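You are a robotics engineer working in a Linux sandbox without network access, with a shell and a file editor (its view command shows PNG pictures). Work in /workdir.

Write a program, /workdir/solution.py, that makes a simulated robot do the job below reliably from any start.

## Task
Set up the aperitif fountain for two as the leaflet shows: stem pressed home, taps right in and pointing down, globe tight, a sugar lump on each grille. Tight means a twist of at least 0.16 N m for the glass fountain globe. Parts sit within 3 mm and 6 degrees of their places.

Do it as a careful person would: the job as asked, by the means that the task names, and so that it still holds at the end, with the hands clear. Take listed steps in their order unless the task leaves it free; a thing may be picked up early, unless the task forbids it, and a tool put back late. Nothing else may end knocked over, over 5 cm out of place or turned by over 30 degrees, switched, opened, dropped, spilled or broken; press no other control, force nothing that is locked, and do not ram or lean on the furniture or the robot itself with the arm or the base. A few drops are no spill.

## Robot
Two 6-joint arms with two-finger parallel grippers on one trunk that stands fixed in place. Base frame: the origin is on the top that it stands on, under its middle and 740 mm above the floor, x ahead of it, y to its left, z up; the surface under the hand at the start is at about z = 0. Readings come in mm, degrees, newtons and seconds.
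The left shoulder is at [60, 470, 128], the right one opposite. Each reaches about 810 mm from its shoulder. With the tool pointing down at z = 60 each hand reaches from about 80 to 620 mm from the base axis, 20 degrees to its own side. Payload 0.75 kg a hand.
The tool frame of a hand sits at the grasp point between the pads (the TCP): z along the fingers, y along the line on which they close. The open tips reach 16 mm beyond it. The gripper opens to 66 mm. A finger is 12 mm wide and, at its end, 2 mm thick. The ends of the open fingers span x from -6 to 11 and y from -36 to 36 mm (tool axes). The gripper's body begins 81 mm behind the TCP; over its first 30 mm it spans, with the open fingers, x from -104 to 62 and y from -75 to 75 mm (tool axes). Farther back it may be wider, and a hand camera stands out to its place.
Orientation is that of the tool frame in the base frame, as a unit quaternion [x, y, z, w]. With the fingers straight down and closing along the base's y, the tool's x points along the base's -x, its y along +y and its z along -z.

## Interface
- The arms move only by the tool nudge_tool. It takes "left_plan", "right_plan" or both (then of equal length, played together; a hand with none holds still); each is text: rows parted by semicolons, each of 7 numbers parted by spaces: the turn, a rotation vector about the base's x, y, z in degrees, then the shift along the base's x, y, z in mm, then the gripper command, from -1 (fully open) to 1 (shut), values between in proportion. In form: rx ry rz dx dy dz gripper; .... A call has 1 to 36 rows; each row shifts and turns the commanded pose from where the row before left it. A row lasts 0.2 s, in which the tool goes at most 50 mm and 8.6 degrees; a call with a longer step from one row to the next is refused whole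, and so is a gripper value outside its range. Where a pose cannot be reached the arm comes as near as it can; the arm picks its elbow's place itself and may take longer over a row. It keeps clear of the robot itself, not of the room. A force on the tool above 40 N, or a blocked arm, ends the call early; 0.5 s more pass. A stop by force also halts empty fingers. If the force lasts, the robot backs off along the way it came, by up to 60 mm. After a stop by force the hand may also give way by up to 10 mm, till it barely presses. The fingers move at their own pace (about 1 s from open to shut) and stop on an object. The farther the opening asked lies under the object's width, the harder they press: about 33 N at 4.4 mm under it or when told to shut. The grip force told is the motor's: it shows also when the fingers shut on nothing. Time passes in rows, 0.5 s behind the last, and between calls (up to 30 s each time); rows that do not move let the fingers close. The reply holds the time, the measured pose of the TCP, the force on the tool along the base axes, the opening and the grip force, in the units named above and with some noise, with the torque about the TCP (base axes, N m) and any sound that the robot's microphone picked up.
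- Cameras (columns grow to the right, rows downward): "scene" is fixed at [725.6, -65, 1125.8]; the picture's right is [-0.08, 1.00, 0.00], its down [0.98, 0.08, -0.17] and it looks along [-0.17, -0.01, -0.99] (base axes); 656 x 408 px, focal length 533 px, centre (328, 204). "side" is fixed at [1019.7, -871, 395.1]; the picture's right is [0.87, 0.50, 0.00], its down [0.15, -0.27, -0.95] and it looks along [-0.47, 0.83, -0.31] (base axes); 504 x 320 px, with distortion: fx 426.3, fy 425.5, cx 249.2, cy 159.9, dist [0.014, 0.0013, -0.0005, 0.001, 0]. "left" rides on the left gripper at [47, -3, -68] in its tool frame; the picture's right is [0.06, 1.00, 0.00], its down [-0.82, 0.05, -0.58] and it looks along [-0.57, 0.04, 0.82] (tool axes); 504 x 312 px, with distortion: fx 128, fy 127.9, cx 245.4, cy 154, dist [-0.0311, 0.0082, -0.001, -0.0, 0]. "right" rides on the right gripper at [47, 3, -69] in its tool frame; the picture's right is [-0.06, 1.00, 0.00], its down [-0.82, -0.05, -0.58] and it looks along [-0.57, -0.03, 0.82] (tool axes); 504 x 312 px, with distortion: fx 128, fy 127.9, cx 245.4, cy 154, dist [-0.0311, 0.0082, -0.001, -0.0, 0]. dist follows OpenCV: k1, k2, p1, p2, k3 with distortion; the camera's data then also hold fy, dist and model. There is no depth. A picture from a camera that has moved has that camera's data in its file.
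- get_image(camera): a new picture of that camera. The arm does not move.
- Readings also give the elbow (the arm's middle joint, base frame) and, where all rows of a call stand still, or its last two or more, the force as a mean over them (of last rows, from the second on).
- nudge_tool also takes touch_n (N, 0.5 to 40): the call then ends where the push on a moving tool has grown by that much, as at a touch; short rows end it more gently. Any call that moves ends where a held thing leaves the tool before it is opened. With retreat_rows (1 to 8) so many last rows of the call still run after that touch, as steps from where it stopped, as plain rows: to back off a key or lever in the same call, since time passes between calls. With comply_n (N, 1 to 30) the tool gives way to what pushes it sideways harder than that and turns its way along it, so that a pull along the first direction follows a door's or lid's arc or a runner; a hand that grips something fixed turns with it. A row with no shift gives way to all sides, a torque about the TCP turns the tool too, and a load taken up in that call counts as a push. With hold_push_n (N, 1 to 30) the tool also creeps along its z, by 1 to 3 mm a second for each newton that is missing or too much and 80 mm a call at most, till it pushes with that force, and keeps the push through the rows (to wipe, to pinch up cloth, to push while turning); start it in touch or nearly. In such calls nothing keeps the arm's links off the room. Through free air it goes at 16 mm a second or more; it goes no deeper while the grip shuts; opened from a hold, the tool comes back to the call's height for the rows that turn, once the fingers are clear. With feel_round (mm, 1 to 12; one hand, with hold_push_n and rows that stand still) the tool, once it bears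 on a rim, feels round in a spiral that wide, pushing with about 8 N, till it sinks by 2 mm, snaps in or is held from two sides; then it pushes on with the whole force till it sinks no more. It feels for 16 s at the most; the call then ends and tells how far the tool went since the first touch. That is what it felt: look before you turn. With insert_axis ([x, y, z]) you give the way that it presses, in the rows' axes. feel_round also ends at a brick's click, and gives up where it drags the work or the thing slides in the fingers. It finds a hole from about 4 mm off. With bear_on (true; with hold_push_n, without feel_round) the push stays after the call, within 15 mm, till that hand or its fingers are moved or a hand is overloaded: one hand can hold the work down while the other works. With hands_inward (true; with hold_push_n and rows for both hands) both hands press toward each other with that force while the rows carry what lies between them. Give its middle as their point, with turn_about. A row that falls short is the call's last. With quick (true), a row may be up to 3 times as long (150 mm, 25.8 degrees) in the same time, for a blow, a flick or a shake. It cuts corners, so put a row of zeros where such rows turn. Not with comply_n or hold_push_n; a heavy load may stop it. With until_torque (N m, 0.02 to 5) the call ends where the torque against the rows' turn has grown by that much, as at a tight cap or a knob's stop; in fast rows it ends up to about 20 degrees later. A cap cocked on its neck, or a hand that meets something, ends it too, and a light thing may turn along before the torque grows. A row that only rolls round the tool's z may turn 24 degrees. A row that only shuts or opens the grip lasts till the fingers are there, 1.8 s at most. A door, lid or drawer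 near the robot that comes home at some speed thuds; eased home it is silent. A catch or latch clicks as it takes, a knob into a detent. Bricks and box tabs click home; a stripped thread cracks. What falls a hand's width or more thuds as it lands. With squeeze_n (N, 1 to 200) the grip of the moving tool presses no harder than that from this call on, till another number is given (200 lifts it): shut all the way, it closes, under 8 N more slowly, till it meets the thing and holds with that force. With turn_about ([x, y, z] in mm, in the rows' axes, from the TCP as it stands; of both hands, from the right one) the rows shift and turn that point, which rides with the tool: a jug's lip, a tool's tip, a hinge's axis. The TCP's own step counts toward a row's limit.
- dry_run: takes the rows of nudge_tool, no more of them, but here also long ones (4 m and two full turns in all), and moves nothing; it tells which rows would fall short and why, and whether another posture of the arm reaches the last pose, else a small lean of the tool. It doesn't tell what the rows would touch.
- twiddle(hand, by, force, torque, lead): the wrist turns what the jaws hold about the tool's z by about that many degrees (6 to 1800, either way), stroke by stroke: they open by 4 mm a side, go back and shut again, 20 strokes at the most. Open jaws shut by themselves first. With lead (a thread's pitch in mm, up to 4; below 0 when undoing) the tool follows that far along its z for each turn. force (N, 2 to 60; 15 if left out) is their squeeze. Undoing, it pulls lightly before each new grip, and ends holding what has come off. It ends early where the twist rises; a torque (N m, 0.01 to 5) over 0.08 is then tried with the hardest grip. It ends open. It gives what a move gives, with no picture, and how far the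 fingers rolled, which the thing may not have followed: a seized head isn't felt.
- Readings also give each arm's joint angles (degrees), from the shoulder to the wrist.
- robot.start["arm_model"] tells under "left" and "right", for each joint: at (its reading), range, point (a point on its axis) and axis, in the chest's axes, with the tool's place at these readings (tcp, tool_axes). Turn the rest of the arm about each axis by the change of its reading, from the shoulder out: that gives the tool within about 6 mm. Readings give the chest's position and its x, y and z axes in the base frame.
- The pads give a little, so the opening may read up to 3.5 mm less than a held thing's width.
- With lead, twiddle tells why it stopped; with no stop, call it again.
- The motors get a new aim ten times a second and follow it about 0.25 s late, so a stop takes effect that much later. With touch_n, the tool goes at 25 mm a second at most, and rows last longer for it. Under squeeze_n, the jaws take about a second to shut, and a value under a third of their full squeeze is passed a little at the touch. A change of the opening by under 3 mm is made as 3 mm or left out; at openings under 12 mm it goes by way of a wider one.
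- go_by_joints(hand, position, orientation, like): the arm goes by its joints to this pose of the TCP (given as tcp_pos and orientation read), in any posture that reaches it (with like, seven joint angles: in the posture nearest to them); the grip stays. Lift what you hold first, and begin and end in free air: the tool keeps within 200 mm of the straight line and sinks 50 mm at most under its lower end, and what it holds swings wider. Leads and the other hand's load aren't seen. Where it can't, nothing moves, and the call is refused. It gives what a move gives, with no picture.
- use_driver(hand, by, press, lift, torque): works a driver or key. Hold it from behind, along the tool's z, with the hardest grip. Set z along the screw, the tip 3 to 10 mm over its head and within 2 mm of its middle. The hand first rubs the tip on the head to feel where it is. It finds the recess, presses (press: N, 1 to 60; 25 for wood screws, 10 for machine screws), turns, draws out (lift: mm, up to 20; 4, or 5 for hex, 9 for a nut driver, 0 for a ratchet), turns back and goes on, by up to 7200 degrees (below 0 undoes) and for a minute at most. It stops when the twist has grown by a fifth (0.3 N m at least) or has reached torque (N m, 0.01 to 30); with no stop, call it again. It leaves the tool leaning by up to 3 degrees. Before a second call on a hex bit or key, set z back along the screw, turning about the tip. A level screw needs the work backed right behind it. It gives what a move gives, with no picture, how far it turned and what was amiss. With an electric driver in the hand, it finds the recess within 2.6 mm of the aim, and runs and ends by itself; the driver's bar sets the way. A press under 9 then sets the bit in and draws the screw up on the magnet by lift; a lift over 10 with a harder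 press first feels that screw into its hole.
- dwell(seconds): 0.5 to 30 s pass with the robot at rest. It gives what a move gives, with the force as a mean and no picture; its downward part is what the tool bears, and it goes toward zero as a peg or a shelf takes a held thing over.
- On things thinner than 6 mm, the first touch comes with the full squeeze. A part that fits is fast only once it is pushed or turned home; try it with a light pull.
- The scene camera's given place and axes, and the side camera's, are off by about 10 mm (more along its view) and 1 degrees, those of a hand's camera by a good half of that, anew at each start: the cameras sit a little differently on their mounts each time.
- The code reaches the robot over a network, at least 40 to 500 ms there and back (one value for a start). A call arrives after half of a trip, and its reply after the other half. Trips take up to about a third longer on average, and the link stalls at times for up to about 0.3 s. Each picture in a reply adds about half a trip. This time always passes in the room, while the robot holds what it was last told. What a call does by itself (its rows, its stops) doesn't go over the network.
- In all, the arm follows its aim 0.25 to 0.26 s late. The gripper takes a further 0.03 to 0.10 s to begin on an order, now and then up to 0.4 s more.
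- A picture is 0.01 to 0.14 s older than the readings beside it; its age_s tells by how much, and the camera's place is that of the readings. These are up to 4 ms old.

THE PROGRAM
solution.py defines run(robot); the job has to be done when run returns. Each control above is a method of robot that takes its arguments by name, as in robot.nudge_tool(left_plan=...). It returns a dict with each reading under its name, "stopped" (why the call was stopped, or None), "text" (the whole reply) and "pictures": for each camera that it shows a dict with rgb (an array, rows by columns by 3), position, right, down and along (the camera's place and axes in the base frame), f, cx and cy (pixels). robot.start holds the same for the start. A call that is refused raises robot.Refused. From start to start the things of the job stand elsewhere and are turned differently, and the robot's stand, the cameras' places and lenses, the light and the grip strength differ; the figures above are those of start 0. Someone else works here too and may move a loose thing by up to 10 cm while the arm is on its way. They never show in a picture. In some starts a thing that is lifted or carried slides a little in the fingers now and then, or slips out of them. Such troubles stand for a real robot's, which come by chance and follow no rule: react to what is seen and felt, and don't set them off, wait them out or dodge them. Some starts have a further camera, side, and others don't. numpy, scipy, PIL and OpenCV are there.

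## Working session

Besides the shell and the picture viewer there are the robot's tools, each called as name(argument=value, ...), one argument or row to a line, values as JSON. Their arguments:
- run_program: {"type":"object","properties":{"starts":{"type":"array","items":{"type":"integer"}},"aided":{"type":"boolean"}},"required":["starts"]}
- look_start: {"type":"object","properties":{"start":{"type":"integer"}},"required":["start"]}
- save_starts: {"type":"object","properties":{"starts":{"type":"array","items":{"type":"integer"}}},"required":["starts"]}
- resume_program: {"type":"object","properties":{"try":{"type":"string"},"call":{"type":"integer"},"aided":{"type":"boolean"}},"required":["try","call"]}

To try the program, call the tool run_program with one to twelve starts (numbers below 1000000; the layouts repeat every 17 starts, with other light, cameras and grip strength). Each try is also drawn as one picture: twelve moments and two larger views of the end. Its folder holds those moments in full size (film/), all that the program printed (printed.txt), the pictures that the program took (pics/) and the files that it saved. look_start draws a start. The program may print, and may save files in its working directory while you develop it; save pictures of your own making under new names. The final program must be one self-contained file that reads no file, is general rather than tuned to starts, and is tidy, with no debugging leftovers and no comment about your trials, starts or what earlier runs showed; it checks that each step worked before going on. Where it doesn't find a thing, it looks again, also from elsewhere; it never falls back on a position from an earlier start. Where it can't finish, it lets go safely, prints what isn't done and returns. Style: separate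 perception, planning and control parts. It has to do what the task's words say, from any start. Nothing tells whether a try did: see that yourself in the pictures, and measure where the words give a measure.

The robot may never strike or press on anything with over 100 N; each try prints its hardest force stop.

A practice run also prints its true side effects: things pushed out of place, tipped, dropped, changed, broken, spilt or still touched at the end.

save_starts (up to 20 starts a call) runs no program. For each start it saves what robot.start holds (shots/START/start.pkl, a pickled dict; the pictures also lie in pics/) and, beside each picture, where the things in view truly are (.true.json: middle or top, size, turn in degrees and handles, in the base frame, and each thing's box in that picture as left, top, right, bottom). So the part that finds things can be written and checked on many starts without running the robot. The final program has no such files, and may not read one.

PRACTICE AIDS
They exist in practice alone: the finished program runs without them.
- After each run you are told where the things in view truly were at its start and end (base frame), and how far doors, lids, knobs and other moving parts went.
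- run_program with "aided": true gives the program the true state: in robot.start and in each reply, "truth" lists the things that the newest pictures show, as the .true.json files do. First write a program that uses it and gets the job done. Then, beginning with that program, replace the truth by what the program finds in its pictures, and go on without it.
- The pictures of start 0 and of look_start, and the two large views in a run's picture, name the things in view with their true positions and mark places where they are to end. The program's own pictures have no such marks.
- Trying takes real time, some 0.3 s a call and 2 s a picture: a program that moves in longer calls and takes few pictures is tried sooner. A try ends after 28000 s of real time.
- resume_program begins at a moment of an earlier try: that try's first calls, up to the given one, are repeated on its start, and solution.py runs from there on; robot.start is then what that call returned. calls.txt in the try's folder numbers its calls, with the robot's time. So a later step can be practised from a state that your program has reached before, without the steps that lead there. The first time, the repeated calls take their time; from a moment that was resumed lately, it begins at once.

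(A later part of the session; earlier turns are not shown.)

run_program(
  starts=[149,150,151,152,153,154,155,156,157,158,159,160],
  aided=true,
)

```text
start 149: the program ran to its end; ended at 2223 s after 1024 calls; force stops 0; side effects: none; picture: runs/047_start149/film.png
truly, at the start (base frame, mm): marble fountain plinth middle [510.0, -16.0, 19.0], turned -20.0 degrees; aperitif glass middle [609.0, -187.0, 49.0], turned 37.0 degrees; sugar grille middle [580.0, -387.0, 16.0], turned 88.0 degrees; sugar lump middle [579.0, -456.0, 13.0], turned -102.0 degrees; brass fountain tap middle [515.0, -301.0, 28.0], turned -88.0 degrees; black tap key middle [512.0, -180.0, 23.0], turned 101.0 degrees; aperitif glass middle [514.0, 201.0, 49.0], turned 10.0 degrees; sugar grille middle [645.0, 339.0, 13.0], turned -164.0 degrees; sugar lump middle [585.0, 464.0, 12.0], turned -32.0 degrees; brass fountain tap middle [567.0, 397.0, 18.0], turned -160.0 degrees; black tap key middle [478.0, 388.0, 23.0], turned -63.0 degrees; fountain stem middle [401.0, 262.0, 20.0], turned 125.0 degrees; glass fountain globe middle [409.0, -265.0, 60.0], turned 64.0 degrees; aperitif fountain leaflet middle [184.0, 106.0, 133.0], turned 91.0 degrees; board with fountain globe middle [490.0, -309.0, 15.0], turned 92.0 degrees; board with fountain stem middle [506.0, 295.0, 15.0], turned 101.0 degrees
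truly, at the end (base frame, mm): marble fountain plinth middle [455.0, -20.0, 19.0], turned -50.0 degrees; aperitif glass middle [500.0, -73.0, 61.0], turned 114.0 degrees; sugar grille middle [500.0, -74.0, 103.0], turned 92.0 degrees; sugar lump middle [499.0, -74.0, 110.0], turned 130.0 degrees; brass fountain tap middle [482.0, -52.0, 159.0], turned -50.0 degrees; black tap key middle [501.0, -73.0, 176.0], turned 130.0 degrees; aperitif glass middle [411.0, 34.0, 61.0], turned -11.0 degrees; sugar grille middle [412.0, 34.0, 103.0], turned 166.0 degrees; sugar lump middle [412.0, 33.0, 110.0], turned -51.0 degrees; brass fountain tap middle [429.0, 13.0, 159.0], turned 129.0 degrees; black tap key middle [410.0, 35.0, 176.0], turned 131.0 degrees; fountain stem middle [455.0, -20.0, 104.0], turned -50.0 degrees; glass fountain globe middle [454.0, -19.0, 228.0], turned 161.0 degrees; striped t-shirt middle [326.0, -576.0, 31.0], its own corners (two of the hem, then the upper outer ends) [[292.0, -548.0, 2.0], [350.0, -559.0, 1.0], [412.0, -544.0, 1.0], [278.0, -613.0, 1.0]], the middle of its top edge [390.0, -595.0, 20.0], 20% lying open; board with fountain globe middle [488.0, -306.0, 15.0], turned 92.0 degrees; board with fountain stem middle [506.0, 295.0, 15.0], turned 101.0 degrees
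Trouble: the fingers did not get hold of the tap as planned.
The fountain is set up.

start 150: the program ran to its end; ended at 2300 s after 1147 calls; force stops 0; side effects: none; picture: runs/047_start150/film.png
truly, at the start (base frame, mm): marble fountain plinth middle [545.0, 4.0, 19.0], turned -135.0 degrees; aperitif glass middle [555.0, -186.0, 49.0], turned 76.0 degrees; sugar grille middle [658.0, -357.0, 14.0], turned 88.0 degrees; sugar lump middle [574.0, -441.0, 14.0], turned -130.0 degrees; brass fountain tap middle [538.0, -322.0, 24.0], turned 99.0 degrees; black tap key middle [633.0, -437.0, 23.0], turned -8.0 degrees; aperitif glass middle [549.0, 213.0, 49.0], turned 33.0 degrees; sugar grille middle [609.0, 299.0, 16.0], turned -66.0 degrees; sugar lump middle [617.0, 447.0, 14.0], turned 96.0 degrees; brass fountain tap middle [509.0, 306.0, 18.0], turned 167.0 degrees; black tap key middle [524.0, 385.0, 23.0], turned -52.0 degrees; fountain stem middle [391.0, 283.0, 23.0], turned -134.0 degrees; glass fountain globe middle [414.0, -226.0, 60.0], turned -42.0 degrees; aperitif fountain leaflet middle [184.0, 92.0, 133.0], turned 90.0 degrees; board with fountain globe middle [519.0, -304.0, 15.0], turned 84.0 degrees; board with fountain stem middle [486.0, 329.0, 15.0], turned 87.0 degrees
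truly, at the end (base frame, mm): marble fountain plinth middle [508.0, 20.0, 19.0], turned -105.0 degrees; aperitif glass middle [490.0, -48.0, 61.0], turned 94.0 degrees; sugar grille middle [490.0, -47.0, 103.0], turned -159.0 degrees; sugar lump middle [490.0, -47.0, 110.0], turned -106.0 degrees; brass fountain tap middle [498.0, -22.0, 159.0], turned -104.0 degrees; black tap key middle [491.0, -49.0, 176.0], turned -103.0 degrees; aperitif glass middle [527.0, 87.0, 61.0], turned -73.0 degrees; sugar grille middle [526.0, 87.0, 103.0], turned -53.0 degrees; sugar lump middle [526.0, 87.0, 110.0], turned 75.0 degrees; brass fountain tap middle [519.0, 61.0, 159.0], turned 74.0 degrees; black tap key middle [527.0, 88.0, 176.0], turned 72.0 degrees; fountain stem middle [508.0, 20.0, 104.0], turned 75.0 degrees; glass fountain globe middle [509.0, 18.0, 228.0], turned -65.0 degrees; striped t-shirt middle [326.0, -576.0, 31.0], its own corners (two of the hem, then the upper outer ends) [[292.0, -548.0, 2.0], [350.0, -559.0, 1.0], [412.0, -544.0, 1.0], [278.0, -613.0, 1.0]], the middle of its top edge [391.0, -595.0, 19.0], 20% lying open; board with fountain stem middle [486.0, 329.0, 15.0], turned 87.0 degrees; board with fountain globe middle [519.0, -304.0, 15.0], turned 84.0 degrees
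Trouble: the key has turned in the fingers.
The fountain is set up.

start 151: the program ran to its end; ended at 2261 s after 1046 calls; force stops 0; side effects: none; picture: runs/047_start151/film.png
truly, at the start (base frame, mm): marble fountain plinth middle [472.0, -13.0, 19.0], turned 94.0 degrees; aperitif glass middle [603.0, -165.0, 49.0], turned -145.0 degrees; sugar grille middle [640.0, -300.0, 16.0], turned -87.0 degrees; sugar lump middle [588.0, -363.0, 14.0], turned -151.0 degrees; brass fountain tap middle [491.0, -190.0, 18.0], turned -137.0 degrees; black tap key middle [613.0, -408.0, 23.0], turned -122.0 degrees; aperitif glass middle [506.0, 313.0, 49.0], turned 174.0 degrees; sugar grille middle [605.0, 344.0, 16.0], turned 9.0 degrees; sugar lump middle [603.0, 459.0, 14.0], turned -114.0 degrees; brass fountain tap middle [459.0, 384.0, 18.0], turned -25.0 degrees; black tap key middle [652.0, 398.0, 23.0], turned -1.0 degrees; fountain stem middle [422.0, 212.0, 20.0], turned 45.0 degrees; glass fountain globe middle [447.0, -303.0, 60.0], turned 90.0 degrees; aperitif fountain leaflet middle [189.0, -91.0, 133.0], turned 84.0 degrees; board with fountain globe middle [512.0, -305.0, 15.0], turned 90.0 degrees; board with fountain stem middle [532.0, 327.0, 15.0], turned 90.0 degrees
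truly, at the end (base frame, mm): marble fountain plinth middle [470.0, -15.0, 19.0], turned 92.0 degrees; aperitif glass middle [472.0, -84.0, 61.0], turned -52.0 degrees; sugar grille middle [472.0, -85.0, 103.0], turned -51.0 degrees; sugar lump middle [472.0, -84.0, 110.0], turned -88.0 degrees; brass fountain tap middle [470.0, -57.0, 159.0], turned -89.0 degrees; black tap key middle [471.0, -85.0, 176.0], turned -90.0 degrees; aperitif glass middle [468.0, 55.0, 61.0], turned 39.0 degrees; sugar grille middle [468.0, 55.0, 103.0], turned -35.0 degrees; sugar lump middle [468.0, 54.0, 110.0], turned 93.0 degrees; brass fountain tap middle [470.0, 27.0, 159.0], turned 90.0 degrees; black tap key middle [470.0, 56.0, 176.0], turned -92.0 degrees; fountain stem middle [470.0, -15.0, 104.0], turned 90.0 degrees; glass fountain globe middle [468.0, -15.0, 228.0], turned -163.0 degrees; striped t-shirt middle [326.0, -576.0, 31.0], its own corners (two of the hem, then the upper outer ends) [[292.0, -548.0, 2.0], [350.0, -559.0, 1.0], [412.0, -544.0, 1.0], [278.0, -613.0, 1.0]], the middle of its top edge [390.0, -595.0, 19.0], 20% lying open; board with fountain globe middle [512.0, -305.0, 15.0], turned 90.0 degrees; board with fountain stem middle [532.0, 327.0, 15.0], turned 90.0 degrees
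Trouble: the key has turned in the fingers.
The fountain is set up.

start 152: the program ran to its end; ended at 4418 s after 2066 calls; force stops 0; side effects: none; picture: runs/047_start152/film.png
truly, at the start (base frame, mm): marble fountain plinth middle [534.0, -16.0, 19.0], turned -170.0 degrees; aperitif glass middle [640.0, -202.0, 49.0], turned -115.0 degrees; sugar grille middle [606.0, -333.0, 16.0], turned 98.0 degrees; sugar lump middle [640.0, -447.0, 12.0], turned -10.0 degrees; brass fountain tap middle [548.0, -245.0, 18.0], turned -21.0 degrees; black tap key middle [568.0, -484.0, 8.0], turned -158.0 degrees; aperitif glass middle [607.0, 469.0, 45.0], turned -115.0 degrees; sugar grille middle [655.0, 271.0, 16.0], turned 4.0 degrees; sugar lump middle [657.0, 377.0, 14.0], turned -64.0 degrees; brass fountain tap middle [523.0, 307.0, 18.0], turned 146.0 degrees; black tap key middle [470.0, 429.0, 23.0], turned -130.0 degrees; fountain stem middle [469.0, 161.0, 19.0], turned -117.0 degrees; glass fountain globe middle [437.0, -238.0, 60.0], turned 102.0 degrees; striped t-shirt middle [326.0, -576.0, 31.0], its own corners (two of the hem, then the upper outer ends) [[292.0, -548.0, 2.0], [350.0, -559.0, 1.0], [412.0, -544.0, 1.0], [278.0, -613.0, 1.0]], the middle of its top edge [391.0, -595.0, 19.0], 20% lying open
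truly, at the end (base frame, mm): marble fountain plinth middle [409.0, -24.0, 19.0], turned 165.0 degrees; aperitif glass middle [476.0, -42.0, 61.0], turned 33.0 degrees; sugar grille middle [476.0, -42.0, 103.0], turned 113.0 degrees; sugar lump middle [474.0, -41.0, 110.0], turned -14.0 degrees; brass fountain tap middle [366.0, -14.0, 159.0], turned 167.0 degrees; black tap key middle [477.0, -43.0, 176.0], turned -13.0 degrees; aperitif glass middle [341.0, -6.0, 61.0], turned -122.0 degrees; sugar grille middle [341.0, -6.0, 103.0], turned -43.0 degrees; sugar lump middle [341.0, -7.0, 110.0], turned -15.0 degrees; brass fountain tap middle [450.0, -35.0, 159.0], turned -15.0 degrees; black tap key middle [338.0, -7.0, 175.0], turned 166.0 degrees; fountain stem middle [409.0, -24.0, 104.0], turned -14.0 degrees; glass fountain globe middle [408.0, -25.0, 228.0], turned -160.0 degrees; aperitif fountain leaflet middle [176.0, 93.0, 133.0], turned 92.0 degrees; board with fountain stem middle [529.0, 301.0, 15.0], turned 91.0 degrees; striped t-shirt middle [326.0, -576.0, 31.0], its own corners (two of the hem, then the upper outer ends) [[292.0, -548.0, 2.0], [350.0, -559.0, 1.0], [412.0, -544.0, 1.0], [278.0, -613.0, 1.0]], the middle of its top edge [391.0, -595.0, 19.0], 20% lying open
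Trouble: the fingers did not get hold of the plinth as planned.
Trouble: the glass does not go in.
Trouble: the glass does not go in.
Trouble: the key is not where it was.
Trouble: the fingers did not get hold of the key as planned.
Trouble: the key is not where it was.
Trouble: the key has turned in the fingers.
Trouble: a key is nowhere to be seen.
Trouble: a key is nowhere to be seen.
Trouble: a key is nowhere to be seen.

start 153: the program ran to its end; ended at 1920 s after 974 calls; force stops 0; side effects: none; picture: runs/047_start153/film.png
truly, at the start (base frame, mm): marble fountain plinth middle [503.0, -35.0, 19.0], turned 3.0 degrees; aperitif glass middle [577.0, -513.0, 45.0], turned -8.0 degrees; sugar grille middle [628.0, -313.0, 16.0], turned 164.0 degrees; sugar lump middle [620.0, -410.0, 14.0], turned 123.0 degrees; brass fountain tap middle [546.0, -332.0, 28.0], turned -100.0 degrees; black tap key middle [439.0, -380.0, 23.0], turned -89.0 degrees; aperitif glass middle [520.0, 124.0, 49.0], turned 52.0 degrees; sugar grille middle [648.0, 263.0, 16.0], turned 133.0 degrees; sugar lump middle [617.0, 410.0, 10.0], turned 39.0 degrees; brass fountain tap middle [561.0, 256.0, 18.0], turned 51.0 degrees; black tap key middle [432.0, 319.0, 23.0], turned 96.0 degrees; fountain stem middle [457.0, 271.0, 23.0], turned 65.0 degrees; glass fountain globe middle [331.0, -225.0, 43.0], turned -145.0 degrees; aperitif fountain leaflet middle [185.0, 53.0, 133.0], turned 85.0 degrees; board with fountain globe middle [520.0, -335.0, 15.0], turned 80.0 degrees; board with fountain stem middle [519.0, 253.0, 15.0], turned 88.0 degrees
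truly, at the end (base frame, mm): marble fountain plinth middle [426.0, -13.0, 19.0], turned -27.0 degrees; aperitif glass middle [489.0, -45.0, 61.0], turned 14.0 degrees; sugar grille middle [488.0, -44.0, 103.0], turned -165.0 degrees; sugar lump middle [488.0, -44.0, 110.0], turned 153.0 degrees; brass fountain tap middle [464.0, -32.0, 159.0], turned -26.0 degrees; black tap key middle [489.0, -44.0, 176.0], turned 153.0 degrees; aperitif glass middle [363.0, 18.0, 61.0], turned -36.0 degrees; sugar grille middle [364.0, 18.0, 103.0], turned 91.0 degrees; sugar lump middle [364.0, 18.0, 110.0], turned -28.0 degrees; brass fountain tap middle [388.0, 6.0, 159.0], turned 153.0 degrees; black tap key middle [363.0, 18.0, 176.0], turned 154.0 degrees; fountain stem middle [426.0, -13.0, 104.0], turned -26.0 degrees; glass fountain globe middle [425.0, -12.0, 228.0], turned 131.0 degrees; striped t-shirt middle [326.0, -626.0, 31.0], its own corners (two of the hem, then the upper outer ends) [[292.0, -598.0, 2.0], [350.0, -609.0, 1.0], [412.0, -594.0, 1.0], [278.0, -663.0, 1.0]], the middle of its top edge [390.0, -645.0, 19.0], 20% lying open; board with fountain globe middle [520.0, -335.0, 15.0], turned 80.0 degrees; board with fountain stem middle [519.0, 253.0, 15.0], turned 88.0 degrees
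Trouble: the plinth is not where it was.
The fountain is set up.

start 154: the program ran to its end; ended at 2457 s after 1237 calls; force stops 0; side effects: none; picture: runs/047_start154/film.png
truly, at the start (base frame, mm): marble fountain plinth middle [471.0, -81.0, 19.0], turned -163.0 degrees; aperitif glass middle [643.0, -234.0, 49.0], turned 56.0 degrees; sugar grille middle [654.0, -476.0, 16.0], turned 126.0 degrees; sugar lump middle [573.0, -494.0, 14.0], turned 40.0 degrees; brass fountain tap middle [545.0, -421.0, 18.0], turned -175.0 degrees; black tap key middle [409.0, -442.0, 23.0], turned -176.0 degrees; aperitif glass middle [662.0, 139.0, 46.0], turned -93.0 degrees; sugar grille middle [595.0, 298.0, 16.0], turned 170.0 degrees; sugar lump middle [633.0, 357.0, 14.0], turned -133.0 degrees; brass fountain tap middle [524.0, 248.0, 18.0], turned 93.0 degrees; black tap key middle [587.0, 366.0, 23.0], turned -85.0 degrees; fountain stem middle [402.0, 153.0, 20.0], turned -179.0 degrees; glass fountain globe middle [468.0, -272.0, 60.0], turned 168.0 degrees; aperitif fountain leaflet middle [184.0, -23.0, 133.0], turned 96.0 degrees; board with fountain stem middle [524.0, 253.0, 15.0], turned 82.0 degrees; board with fountain globe middle [526.0, -360.0, 15.0], turned 91.0 degrees
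truly, at the end (base frame, mm): marble fountain plinth middle [449.0, -61.0, 19.0], turned 154.0 degrees; aperitif glass middle [512.0, -92.0, 61.0], turned 104.0 degrees; sugar grille middle [512.0, -91.0, 103.0], turned 178.0 degrees; sugar lump middle [513.0, -90.0, 110.0], turned 155.0 degrees; brass fountain tap middle [488.0, -79.0, 159.0], turned -24.0 degrees; black tap key middle [514.0, -91.0, 176.0], turned 154.0 degrees; aperitif glass middle [387.0, -31.0, 61.0], turned -153.0 degrees; sugar grille middle [387.0, -31.0, 103.0], turned 111.0 degrees; sugar lump middle [387.0, -31.0, 110.0], turned 155.0 degrees; brass fountain tap middle [412.0, -43.0, 159.0], turned 154.0 degrees; black tap key middle [386.0, -31.0, 176.0], turned -30.0 degrees; fountain stem middle [449.0, -61.0, 104.0], turned -25.0 degrees; glass fountain globe middle [448.0, -62.0, 228.0], turned -147.0 degrees; striped t-shirt middle [327.0, -627.0, 30.0], its own corners (two of the hem, then the upper outer ends) [[292.0, -598.0, 2.0], [350.0, -609.0, 1.0], [412.0, -593.0, 1.0], [278.0, -663.0, 1.0]], the middle of its top edge [388.0, -650.0, 14.0], 20% lying open; board with fountain globe middle [526.0, -360.0, 15.0], turned 91.0 degrees; board with fountain stem middle [524.0, 254.0, 15.0], turned 82.0 degrees
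Trouble: the key has turned in the fingers.
Trouble: the right hand cannot reach that far.
The fountain is set up.

start 155: the program ran to its end; ended at 1915 s after 923 calls; force stops 0; side effects: none; picture: runs/047_start155/film.png
truly, at the start (base frame, mm): marble fountain plinth middle [533.0, -24.0, 19.0], turned -144.0 degrees; aperitif glass middle [542.0, -211.0, 49.0], turned 144.0 degrees; sugar grille middle [641.0, -307.0, 16.0], turned -99.0 degrees; sugar lump middle [580.0, -426.0, 14.0], turned 151.0 degrees; brass fountain tap middle [558.0, -352.0, 18.0], turned 135.0 degrees; black tap key middle [493.0, -433.0, 23.0], turned -171.0 degrees; aperitif glass middle [604.0, 467.0, 46.0], turned -137.0 degrees; sugar grille middle [605.0, 276.0, 16.0], turned 3.0 degrees; sugar lump middle [607.0, 390.0, 14.0], turned 90.0 degrees; brass fountain tap middle [462.0, 368.0, 18.0], turned -58.0 degrees; black tap key middle [660.0, 359.0, 15.0], turned 16.0 degrees; fountain stem middle [361.0, 328.0, 19.0], turned -93.0 degrees; glass fountain globe middle [412.0, -268.0, 60.0], turned 82.0 degrees; aperitif fountain leaflet middle [167.0, -105.0, 133.0], turned 88.0 degrees; board with fountain stem middle [512.0, 305.0, 15.0], turned 90.0 degrees; board with fountain globe middle [537.0, -311.0, 15.0], turned 90.0 degrees
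truly, at the end (base frame, mm): marble fountain plinth middle [481.0, -8.0, 19.0], turned -104.0 degrees; aperitif glass middle [465.0, -76.0, 61.0], turned 145.0 degrees; sugar grille middle [464.0, -76.0, 103.0], turned -68.0 degrees; sugar lump middle [465.0, -76.0, 110.0], turned -104.0 degrees; brass fountain tap middle [472.0, -49.0, 159.0], turned -104.0 degrees; black tap key middle [465.0, -77.0, 176.0], turned 76.0 degrees; aperitif glass middle [499.0, 59.0, 61.0], turned -148.0 degrees; sugar grille middle [499.0, 59.0, 103.0], turned -47.0 degrees; sugar lump middle [499.0, 60.0, 110.0], turned 75.0 degrees; brass fountain tap middle [491.0, 33.0, 159.0], turned 76.0 degrees; black tap key middle [499.0, 60.0, 176.0], turned 74.0 degrees; fountain stem middle [481.0, -8.0, 104.0], turned 77.0 degrees; glass fountain globe middle [480.0, -8.0, 228.0], turned 175.0 degrees; striped t-shirt middle [326.0, -576.0, 31.0], its own corners (two of the hem, then the upper outer ends) [[292.0, -548.0, 2.0], [350.0, -559.0, 1.0], [412.0, -544.0, 1.0], [278.0, -613.0, 1.0]], the middle of its top edge [391.0, -595.0, 19.0], 20% lying open; board with fountain stem middle [512.0, 305.0, 15.0], turned 90.0 degrees; board with fountain globe middle [537.0, -311.0, 15.0], turned 90.0 degrees
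The fountain is set up.

start 156: the program ran to its end; ended at 1902 s after 914 calls; force stops 0; side effects: none; picture: runs/047_start156/film.png
truly, at the start (base frame, mm): marble fountain plinth middle [447.0, 36.0, 19.0], turned -12.0 degrees; aperitif glass middle [512.0, -185.0, 49.0], turned 60.0 degrees; sugar grille middle [639.0, -171.0, 16.0], turned 79.0 degrees; sugar lump middle [595.0, -369.0, 14.0], turned 131.0 degrees; brass fountain tap middle [537.0, -297.0, 28.0], turned -90.0 degrees; black tap key middle [516.0, -478.0, 8.0], turned -10.0 degrees; aperitif glass middle [493.0, 183.0, 49.0], turned 4.0 degrees; sugar grille middle [618.0, 289.0, 16.0], turned 176.0 degrees; sugar lump middle [589.0, 454.0, 11.0], turned 140.0 degrees; brass fountain tap middle [484.0, 411.0, 18.0], turned -60.0 degrees; black tap key middle [577.0, 334.0, 16.0], turned 103.0 degrees; fountain stem middle [404.0, 315.0, 20.0], turned 100.0 degrees; glass fountain globe middle [391.0, -180.0, 60.0], turned 124.0 degrees; aperitif fountain leaflet middle [193.0, -32.0, 133.0], turned 91.0 degrees; board with fountain globe middle [512.0, -305.0, 15.0], turned 90.0 degrees; board with fountain stem middle [514.0, 305.0, 15.0], turned 87.0 degrees
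truly, at the end (base frame, mm): marble fountain plinth middle [422.0, 59.0, 19.0], turned 15.0 degrees; aperitif glass middle [355.0, 40.0, 61.0], turned 27.0 degrees; sugar grille middle [355.0, 40.0, 103.0], turned 124.0 degrees; sugar lump middle [355.0, 40.0, 110.0], turned -165.0 degrees; brass fountain tap middle [381.0, 48.0, 159.0], turned -166.0 degrees; black tap key middle [354.0, 41.0, 176.0], turned -165.0 degrees; aperitif glass middle [490.0, 78.0, 61.0], turned 31.0 degrees; sugar grille middle [489.0, 77.0, 103.0], turned 128.0 degrees; sugar lump middle [489.0, 77.0, 110.0], turned 16.0 degrees; brass fountain tap middle [463.0, 70.0, 159.0], turned 16.0 degrees; black tap key middle [491.0, 78.0, 176.0], turned 17.0 degrees; fountain stem middle [422.0, 59.0, 104.0], turned 15.0 degrees; glass fountain globe middle [421.0, 60.0, 228.0], turned 129.0 degrees; striped t-shirt middle [326.0, -576.0, 31.0], its own corners (two of the hem, then the upper outer ends) [[292.0, -548.0, 2.0], [350.0, -559.0, 1.0], [412.0, -544.0, 1.0], [278.0, -613.0, 1.0]], the middle of its top edge [390.0, -595.0, 19.0], 20% lying open; board with fountain stem middle [514.0, 305.0, 15.0], turned 87.0 degrees; board with fountain globe middle [512.0, -305.0, 15.0], turned 90.0 degrees
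The fountain is set up.

start 157: the program ran to its end; ended at 17 s after 20 calls; force stops 0; side effects: none; picture: runs/047_start157/film.png
truly, at the start (base frame, mm): marble fountain plinth middle [491.0, -7.0, 19.0], turned 20.0 degrees; aperitif glass middle [517.0, -180.0, 49.0], turned -59.0 degrees; sugar grille middle [625.0, -291.0, 16.0], turned 61.0 degrees; sugar lump middle [642.0, -359.0, 14.0], turned 40.0 degrees; brass fountain tap middle [508.0, -281.0, 18.0], turned -109.0 degrees; black tap key middle [383.0, -359.0, 23.0], turned -83.0 degrees; aperitif glass middle [545.0, 195.0, 49.0], turned -131.0 degrees; sugar grille middle [657.0, 278.0, 16.0], turned 90.0 degrees; sugar lump middle [635.0, 421.0, 14.0], turned -34.0 degrees; brass fountain tap middle [510.0, 326.0, 24.0], turned 168.0 degrees; black tap key middle [472.0, 402.0, 23.0], turned 79.0 degrees; fountain stem middle [411.0, 326.0, 19.0], turned -109.0 degrees; glass fountain globe middle [272.0, -266.0, 46.0], turned -100.0 degrees; aperitif fountain leaflet middle [165.0, 37.0, 133.0], turned 90.0 degrees; board with fountain globe middle [513.0, -293.0, 15.0], turned 88.0 degrees; board with fountain stem middle [524.0, 300.0, 15.0], turned 89.0 degrees
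truly, at the end (base frame, mm): marble fountain plinth middle [491.0, -7.0, 19.0], turned 20.0 degrees; aperitif glass middle [517.0, -180.0, 49.0], turned -59.0 degrees; sugar grille middle [625.0, -291.0, 16.0], turned 61.0 degrees; sugar lump middle [642.0, -359.0, 14.0], turned 40.0 degrees; brass fountain tap middle [508.0, -281.0, 18.0], turned -109.0 degrees; black tap key middle [383.0, -359.0, 23.0], turned -83.0 degrees; aperitif glass middle [545.0, 195.0, 49.0], turned -131.0 degrees; sugar grille middle [657.0, 278.0, 16.0], turned 90.0 degrees; sugar lump middle [635.0, 421.0, 14.0], turned -34.0 degrees; brass fountain tap middle [510.0, 326.0, 24.0], turned 168.0 degrees; black tap key middle [472.0, 402.0, 23.0], turned 79.0 degrees; fountain stem middle [411.0, 326.0, 19.0], turned -109.0 degrees; glass fountain globe middle [272.0, -266.0, 46.0], turned -100.0 degrees; striped t-shirt middle [326.0, -576.0, 31.0], its own corners (two of the hem, then the upper outer ends) [[292.0, -548.0, 2.0], [350.0, -559.0, 1.0], [412.0, -544.0, 1.0], [278.0, -613.0, 1.0]], the middle of its top edge [391.0, -595.0, 19.0], 20% lying open; board with fountain globe middle [513.0, -293.0, 15.0], turned 88.0 degrees; board with fountain stem middle [524.0, 300.0, 15.0], turned 89.0 degrees
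Trouble: the left camera does not show its fingers.
Trouble: the left camera does not show its fingers.
Trouble: the left camera does not show its fingers.
Trouble: the left camera does not show its fingers.

start 158: the program ran to its end; ended at 2034 s after 1051 calls; force stops 0; side effects: none; picture: runs/047_start158/film.png
truly, at the start (base frame, mm): marble fountain plinth middle [534.0, 84.0, 19.0], turned 16.0 degrees; aperitif glass middle [356.0, -52.0, 45.0], turned 99.0 degrees; sugar grille middle [643.0, -242.0, 16.0], turned 15.0 degrees; sugar lump middle [596.0, -333.0, 14.0], turned -88.0 degrees; brass fountain tap middle [486.0, -288.0, 18.0], turned -45.0 degrees; black tap key middle [483.0, -144.0, 23.0], turned -129.0 degrees; aperitif glass middle [610.0, 265.0, 49.0], turned -18.0 degrees; sugar grille middle [655.0, 358.0, 14.0], turned -77.0 degrees; sugar lump middle [586.0, 424.0, 14.0], turned -42.0 degrees; brass fountain tap middle [518.0, 377.0, 18.0], turned -112.0 degrees; black tap key middle [396.0, 252.0, 15.0], turned -7.0 degrees; fountain stem middle [374.0, 320.0, 19.0], turned -123.0 degrees; glass fountain globe middle [278.0, -172.0, 44.0], turned 52.0 degrees; board with fountain globe middle [514.0, -199.0, 15.0], turned 92.0 degrees; aperitif fountain leaflet middle [178.0, 139.0, 133.0], turned 89.0 degrees; striped t-shirt middle [326.0, -476.0, 31.0], its own corners (two of the hem, then the upper outer ends) [[292.0, -448.0, 2.0], [350.0, -459.0, 1.0], [412.0, -444.0, 1.0], [278.0, -513.0, 1.0]], the middle of its top edge [391.0, -495.0, 19.0], 20% lying open
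truly, at the end (base frame, mm): marble fountain plinth middle [432.0, 101.0, 19.0], turned 40.0 degrees; aperitif glass middle [380.0, 56.0, 61.0], turned 78.0 degrees; sugar grille middle [379.0, 57.0, 103.0], turned 76.0 degrees; sugar lump middle [378.0, 56.0, 110.0], turned -140.0 degrees; brass fountain tap middle [400.0, 74.0, 159.0], turned -141.0 degrees; black tap key middle [377.0, 56.0, 176.0], turned -141.0 degrees; aperitif glass middle [487.0, 146.0, 61.0], turned -54.0 degrees; sugar grille middle [486.0, 146.0, 103.0], turned -156.0 degrees; sugar lump middle [486.0, 145.0, 110.0], turned -141.0 degrees; brass fountain tap middle [465.0, 128.0, 159.0], turned 38.0 degrees; black tap key middle [488.0, 145.0, 176.0], turned 39.0 degrees; fountain stem middle [432.0, 101.0, 104.0], turned 40.0 degrees; glass fountain globe middle [433.0, 103.0, 228.0], turned 70.0 degrees; striped t-shirt middle [326.0, -476.0, 31.0], its own corners (two of the hem, then the upper outer ends) [[292.0, -448.0, 2.0], [350.0, -459.0, 1.0], [412.0, -444.0, 1.0], [278.0, -513.0, 1.0]], the middle of its top edge [391.0, -495.0, 19.0], 20% lying open; board with fountain stem middle [512.0, 405.0, 15.0], turned 90.0 degrees; aperitif fountain leaflet middle [178.0, 139.0, 133.0], turned 89.0 degrees
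Trouble: a thing slipped out of the fingers.
Trouble: the globe has turned in the fingers.
The fountain is set up.

start 159: the program ran to its end; ended at 2014 s after 918 calls; force stops 0; side effects: none; picture: runs/047_start159/film.png
truly, at the start (base frame, mm): marble fountain plinth middle [546.0, 56.0, 19.0], turned 6.0 degrees; aperitif glass middle [599.0, -79.0, 49.0], turned 176.0 degrees; sugar grille middle [603.0, -251.0, 16.0], turned 53.0 degrees; sugar lump middle [608.0, -339.0, 14.0], turned 14.0 degrees; brass fountain tap middle [492.0, -205.0, 18.0], turned -44.0 degrees; black tap key middle [505.0, -285.0, 23.0], turned -143.0 degrees; aperitif glass middle [603.0, 259.0, 46.0], turned 69.0 degrees; sugar grille middle [621.0, 448.0, 16.0], turned -24.0 degrees; sugar lump middle [604.0, 527.0, 14.0], turned 116.0 degrees; brass fountain tap middle [503.0, 395.0, 18.0], turned 45.0 degrees; black tap key middle [441.0, 488.0, 23.0], turned -16.0 degrees; fountain stem middle [377.0, 409.0, 19.0], turned -129.0 degrees; glass fountain globe middle [315.0, -177.0, 44.0], turned 114.0 degrees; aperitif fountain leaflet middle [186.0, -1.0, 133.0], turned 89.0 degrees; board with fountain globe middle [512.0, -205.0, 15.0], turned 90.0 degrees; board with fountain stem middle [510.0, 428.0, 15.0], turned 86.0 degrees
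truly, at the end (base frame, mm): marble fountain plinth middle [452.0, 76.0, 19.0], turned 22.0 degrees; aperitif glass middle [387.0, 50.0, 61.0], turned -135.0 degrees; sugar grille middle [388.0, 50.0, 103.0], turned 91.0 degrees; sugar lump middle [387.0, 50.0, 110.0], turned 21.0 degrees; brass fountain tap middle [413.0, 60.0, 159.0], turned -159.0 degrees; black tap key middle [386.0, 50.0, 176.0], turned -159.0 degrees; aperitif glass middle [518.0, 102.0, 61.0], turned 60.0 degrees; sugar grille middle [517.0, 102.0, 103.0], turned -53.0 degrees; sugar lump middle [517.0, 103.0, 110.0], turned 22.0 degrees; brass fountain tap middle [491.0, 92.0, 159.0], turned 23.0 degrees; black tap key middle [518.0, 103.0, 176.0], turned 20.0 degrees; fountain stem middle [452.0, 76.0, 104.0], turned 23.0 degrees; glass fountain globe middle [454.0, 76.0, 228.0], turned 35.0 degrees; striped t-shirt middle [326.0, -476.0, 31.0], its own corners (two of the hem, then the upper outer ends) [[292.0, -448.0, 2.0], [350.0, -459.0, 1.0], [412.0, -444.0, 1.0], [278.0, -513.0, 1.0]], the middle of its top edge [390.0, -495.0, 19.0], 20% lying open; board with fountain stem middle [510.0, 428.0, 15.0], turned 86.0 degrees; board with fountain globe middle [512.0, -205.0, 15.0], turned 90.0 degrees
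The fountain is set up.

start 160: the program ran to its end; ended at 2432 s after 966 calls; force stops 0; side effects: none; picture: runs/047_start160/film.png
truly, at the start (base frame, mm): marble fountain plinth middle [489.0, 93.0, 19.0], turned 166.0 degrees; aperitif glass middle [632.0, -49.0, 45.0], turned 103.0 degrees; sugar grille middle [582.0, -254.0, 16.0], turned -72.0 degrees; sugar lump middle [569.0, -330.0, 14.0], turned 57.0 degrees; brass fountain tap middle [495.0, -188.0, 18.0], turned 58.0 degrees; black tap key middle [488.0, -64.0, 23.0], turned 143.0 degrees; aperitif glass middle [539.0, 284.0, 49.0], turned -87.0 degrees; sugar grille middle [644.0, 374.0, 14.0], turned 132.0 degrees; sugar lump middle [623.0, 510.0, 14.0], turned 14.0 degrees; brass fountain tap middle [514.0, 450.0, 18.0], turned -174.0 degrees; black tap key middle [520.0, 350.0, 23.0], turned -20.0 degrees; fountain stem middle [437.0, 326.0, 23.0], turned 75.0 degrees; glass fountain globe middle [280.0, -157.0, 47.0], turned -109.0 degrees; aperitif fountain leaflet middle [192.0, 162.0, 133.0], turned 80.0 degrees; board with fountain globe middle [506.0, -204.0, 15.0], turned 86.0 degrees; board with fountain stem middle [504.0, 410.0, 15.0], turned 86.0 degrees
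truly, at the end (base frame, mm): marble fountain plinth middle [408.0, 92.0, 19.0], turned 107.0 degrees; aperitif glass middle [430.0, 26.0, 61.0], turned 132.0 degrees; sugar grille middle [429.0, 26.0, 103.0], turned -44.0 degrees; sugar lump middle [430.0, 24.0, 110.0], turned 108.0 degrees; brass fountain tap middle [420.0, 52.0, 159.0], turned -73.0 degrees; black tap key middle [429.0, 25.0, 176.0], turned 107.0 degrees; aperitif glass middle [387.0, 159.0, 61.0], turned 124.0 degrees; sugar grille middle [388.0, 159.0, 103.0], turned 55.0 degrees; sugar lump middle [387.0, 160.0, 110.0], turned -73.0 degrees; brass fountain tap middle [397.0, 133.0, 159.0], turned 106.0 degrees; black tap key middle [389.0, 161.0, 176.0], turned 104.0 degrees; fountain stem middle [408.0, 92.0, 104.0], turned 106.0 degrees; glass fountain globe middle [408.0, 91.0, 228.0], turned -110.0 degrees; striped t-shirt middle [326.0, -476.0, 31.0], its own corners (two of the hem, then the upper outer ends) [[292.0, -448.0, 2.0], [350.0, -459.0, 1.0], [412.0, -444.0, 1.0], [278.0, -513.0, 1.0]], the middle of its top edge [391.0, -495.0, 19.0], 20% lying open; board with fountain stem middle [504.0, 410.0, 15.0], turned 86.0 degrees; aperitif fountain leaflet middle [192.0, 162.0, 133.0], turned 80.0 degrees
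The fountain is set up.
```

```bash
cd /workdir && python3 endchk.py 047; ls runs/047_start157/pics; cat runs/047_start157/printed.txt | head -30; wc -l src/*.py
```

```text
047.149 st 0.0/0/0 gl 1.1/0/0 gl 0.6/0/0 gr 2.0/0/0 gr 0.4/0/0 lu 2.1/-1/0 lu 1.1/0/0 ta 1.3/-1/2 ta 0.2/0/2 ke 1.4/1/2 ke 1.2/0/2 GB 1.4/0/0
047.150 st 0.0/0/0 gl 1.1/0/0 gl 0.4/0/0 gr 0.6/0/0 gr 0.6/0/0 lu 0.6/0/0 lu 0.6/-1/0 ta 0.5/-1/2 ta 1.7/1/2 ke 1.0/-3/2 ke 1.8/2/2 GB 2.2/0/0
047.151 st 0.0/-2/0 gl 1.1/0/0 gl 0.4/0/0 gr 0.4/0/0 gr 0.4/0/0 lu 1.1/0/0 lu 1.1/1/0 ta 1.5/-1/2 ta 1.5/-2/2 ke 1.4/-2/2 ke 2.7/-4/2 GB 2.0/0/0
047.152 st 0.0/1/0 gl 0.6/0/0 gl 0.4/0/0 gr 0.6/0/0 gr 0.4/0/0 lu 2.8/1/0! lu 1.2/0/0 ta 0.5/0/2 ta 2.6/2/2 ke 1.0/2/2 ke 3.7/1/2! GB 1.4/0/0
047.153 st 0.0/1/0 gl 1.0/0/0 gl 0.7/0/0 gr 0.9/0/0 gr 0.9/0/0 lu 0.9/-1/0 lu 0.9/0/0 ta 0.6/0/2 ta 0.6/1/2 ke 1.0/1/2 ke 1.0/0/2 GB 1.4/0/0
047.154 st 0.0/1/0 gl 0.3/0/0 gl 1.1/0/0 gr 0.7/0/0 gr 1.1/0/0 lu 2.0/1/0 lu 1.1/1/0 ta 1.3/2/2 ta 0.9/0/2 ke 2.2/0/2 ke 0.7/-4/2 GB 1.4/0/0
047.155 st 0.0/1/0 gl 1.4/0/0 gl 0.9/0/0 gr 1.4/0/0 gr 0.1/0/0 lu 1.1/-1/0 lu 0.9/0/0 ta 0.3/0/2 ta 1.2/0/2 ke 1.1/-2/2 ke 1.4/0/2 GB 1.0/0/0
047.156 st 0.0/0/0 gl 1.1/0/0 gl 1.0/0/0 gr 1.1/0/0 gr 0.6/0/0 lu 1.1/0/0 lu 0.6/1/0 ta 0.5/-1/2 ta 0.5/1/2 ke 0.4/0/2 ke 1.6/2/2 GB 1.4/0/0
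047.157 
047.158 st 0.0/0/0 gl 1.6/0/0 gl 1.4/0/0 gr 1.2/0/0 gr 0.4/0/0 lu 0.4/0/0 lu 1.1/-1/0 ta 0.2/-1/2 ta 0.8/-2/2 ke 1.4/-1/2 ke 2.6/-1/2 GB 2.2/0/0
047.159 st 0.0/1/0 gl 0.2/0/0 gl 1.1/0/0 gr 0.9/0/0 gr 0.2/0/0 lu 0.2/-1/0 lu 0.8/0/0 ta 0.3/-1/2 ta 0.3/1/2 ke 1.1/-1/2 ke 1.3/-2/2 GB 2.0/0/0
047.160 st 0.0/-1/0 gl 1.8/0/0 gl 0.5/0/0 gr 1.1/0/0 gr 0.5/0/0 lu 1.9/1/0 lu 1.2/0/0 ta 0.3/0/2 ta 1.5/-1/2 ke 0.5/0/2 ke 2.5/-3/2 GB 1.0/0/0
000_left.json
000_left.png
000_right.json
000_right.png
000_scene.json
000_scene.png
000_side.json
000_side.png
003_left.json
003_left.png
004_left.json
004_left.png
005_left.json
005_left.png
009_left.json
009_left.png
010_left.json
010_left.png
011_left.json
011_left.png
015_left.json
015_left.png
016_left.json
016_left.png
017_left.json
017_left.png
020_left.json
020_left.png
022_left.json
022_left.png
023_left.json
023_left.png
Trouble: the left camera does not show its fingers.
Trouble: the left camera does not show its fingers.
Trouble: the left camera does not show its fingers.
Trouble: the left camera does not show its fingers.
   137 src/01_geometry.py
    69 src/02_arm.py
   161 src/03_shape.py
   108 src/04_parts.py
   213 src/04_parts2.py
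   265 src/05_picture.py
   219 src/06_belief.py
   109 src/07_search.py
    42 src/07_search2.py
   202 src/08_room.py
   144 src/09_space.py
   280 src/10_grasp.py
   227 src/11_hand.py
   732 src/12_job.py
   129 src/kin0.py
  3037 total
```

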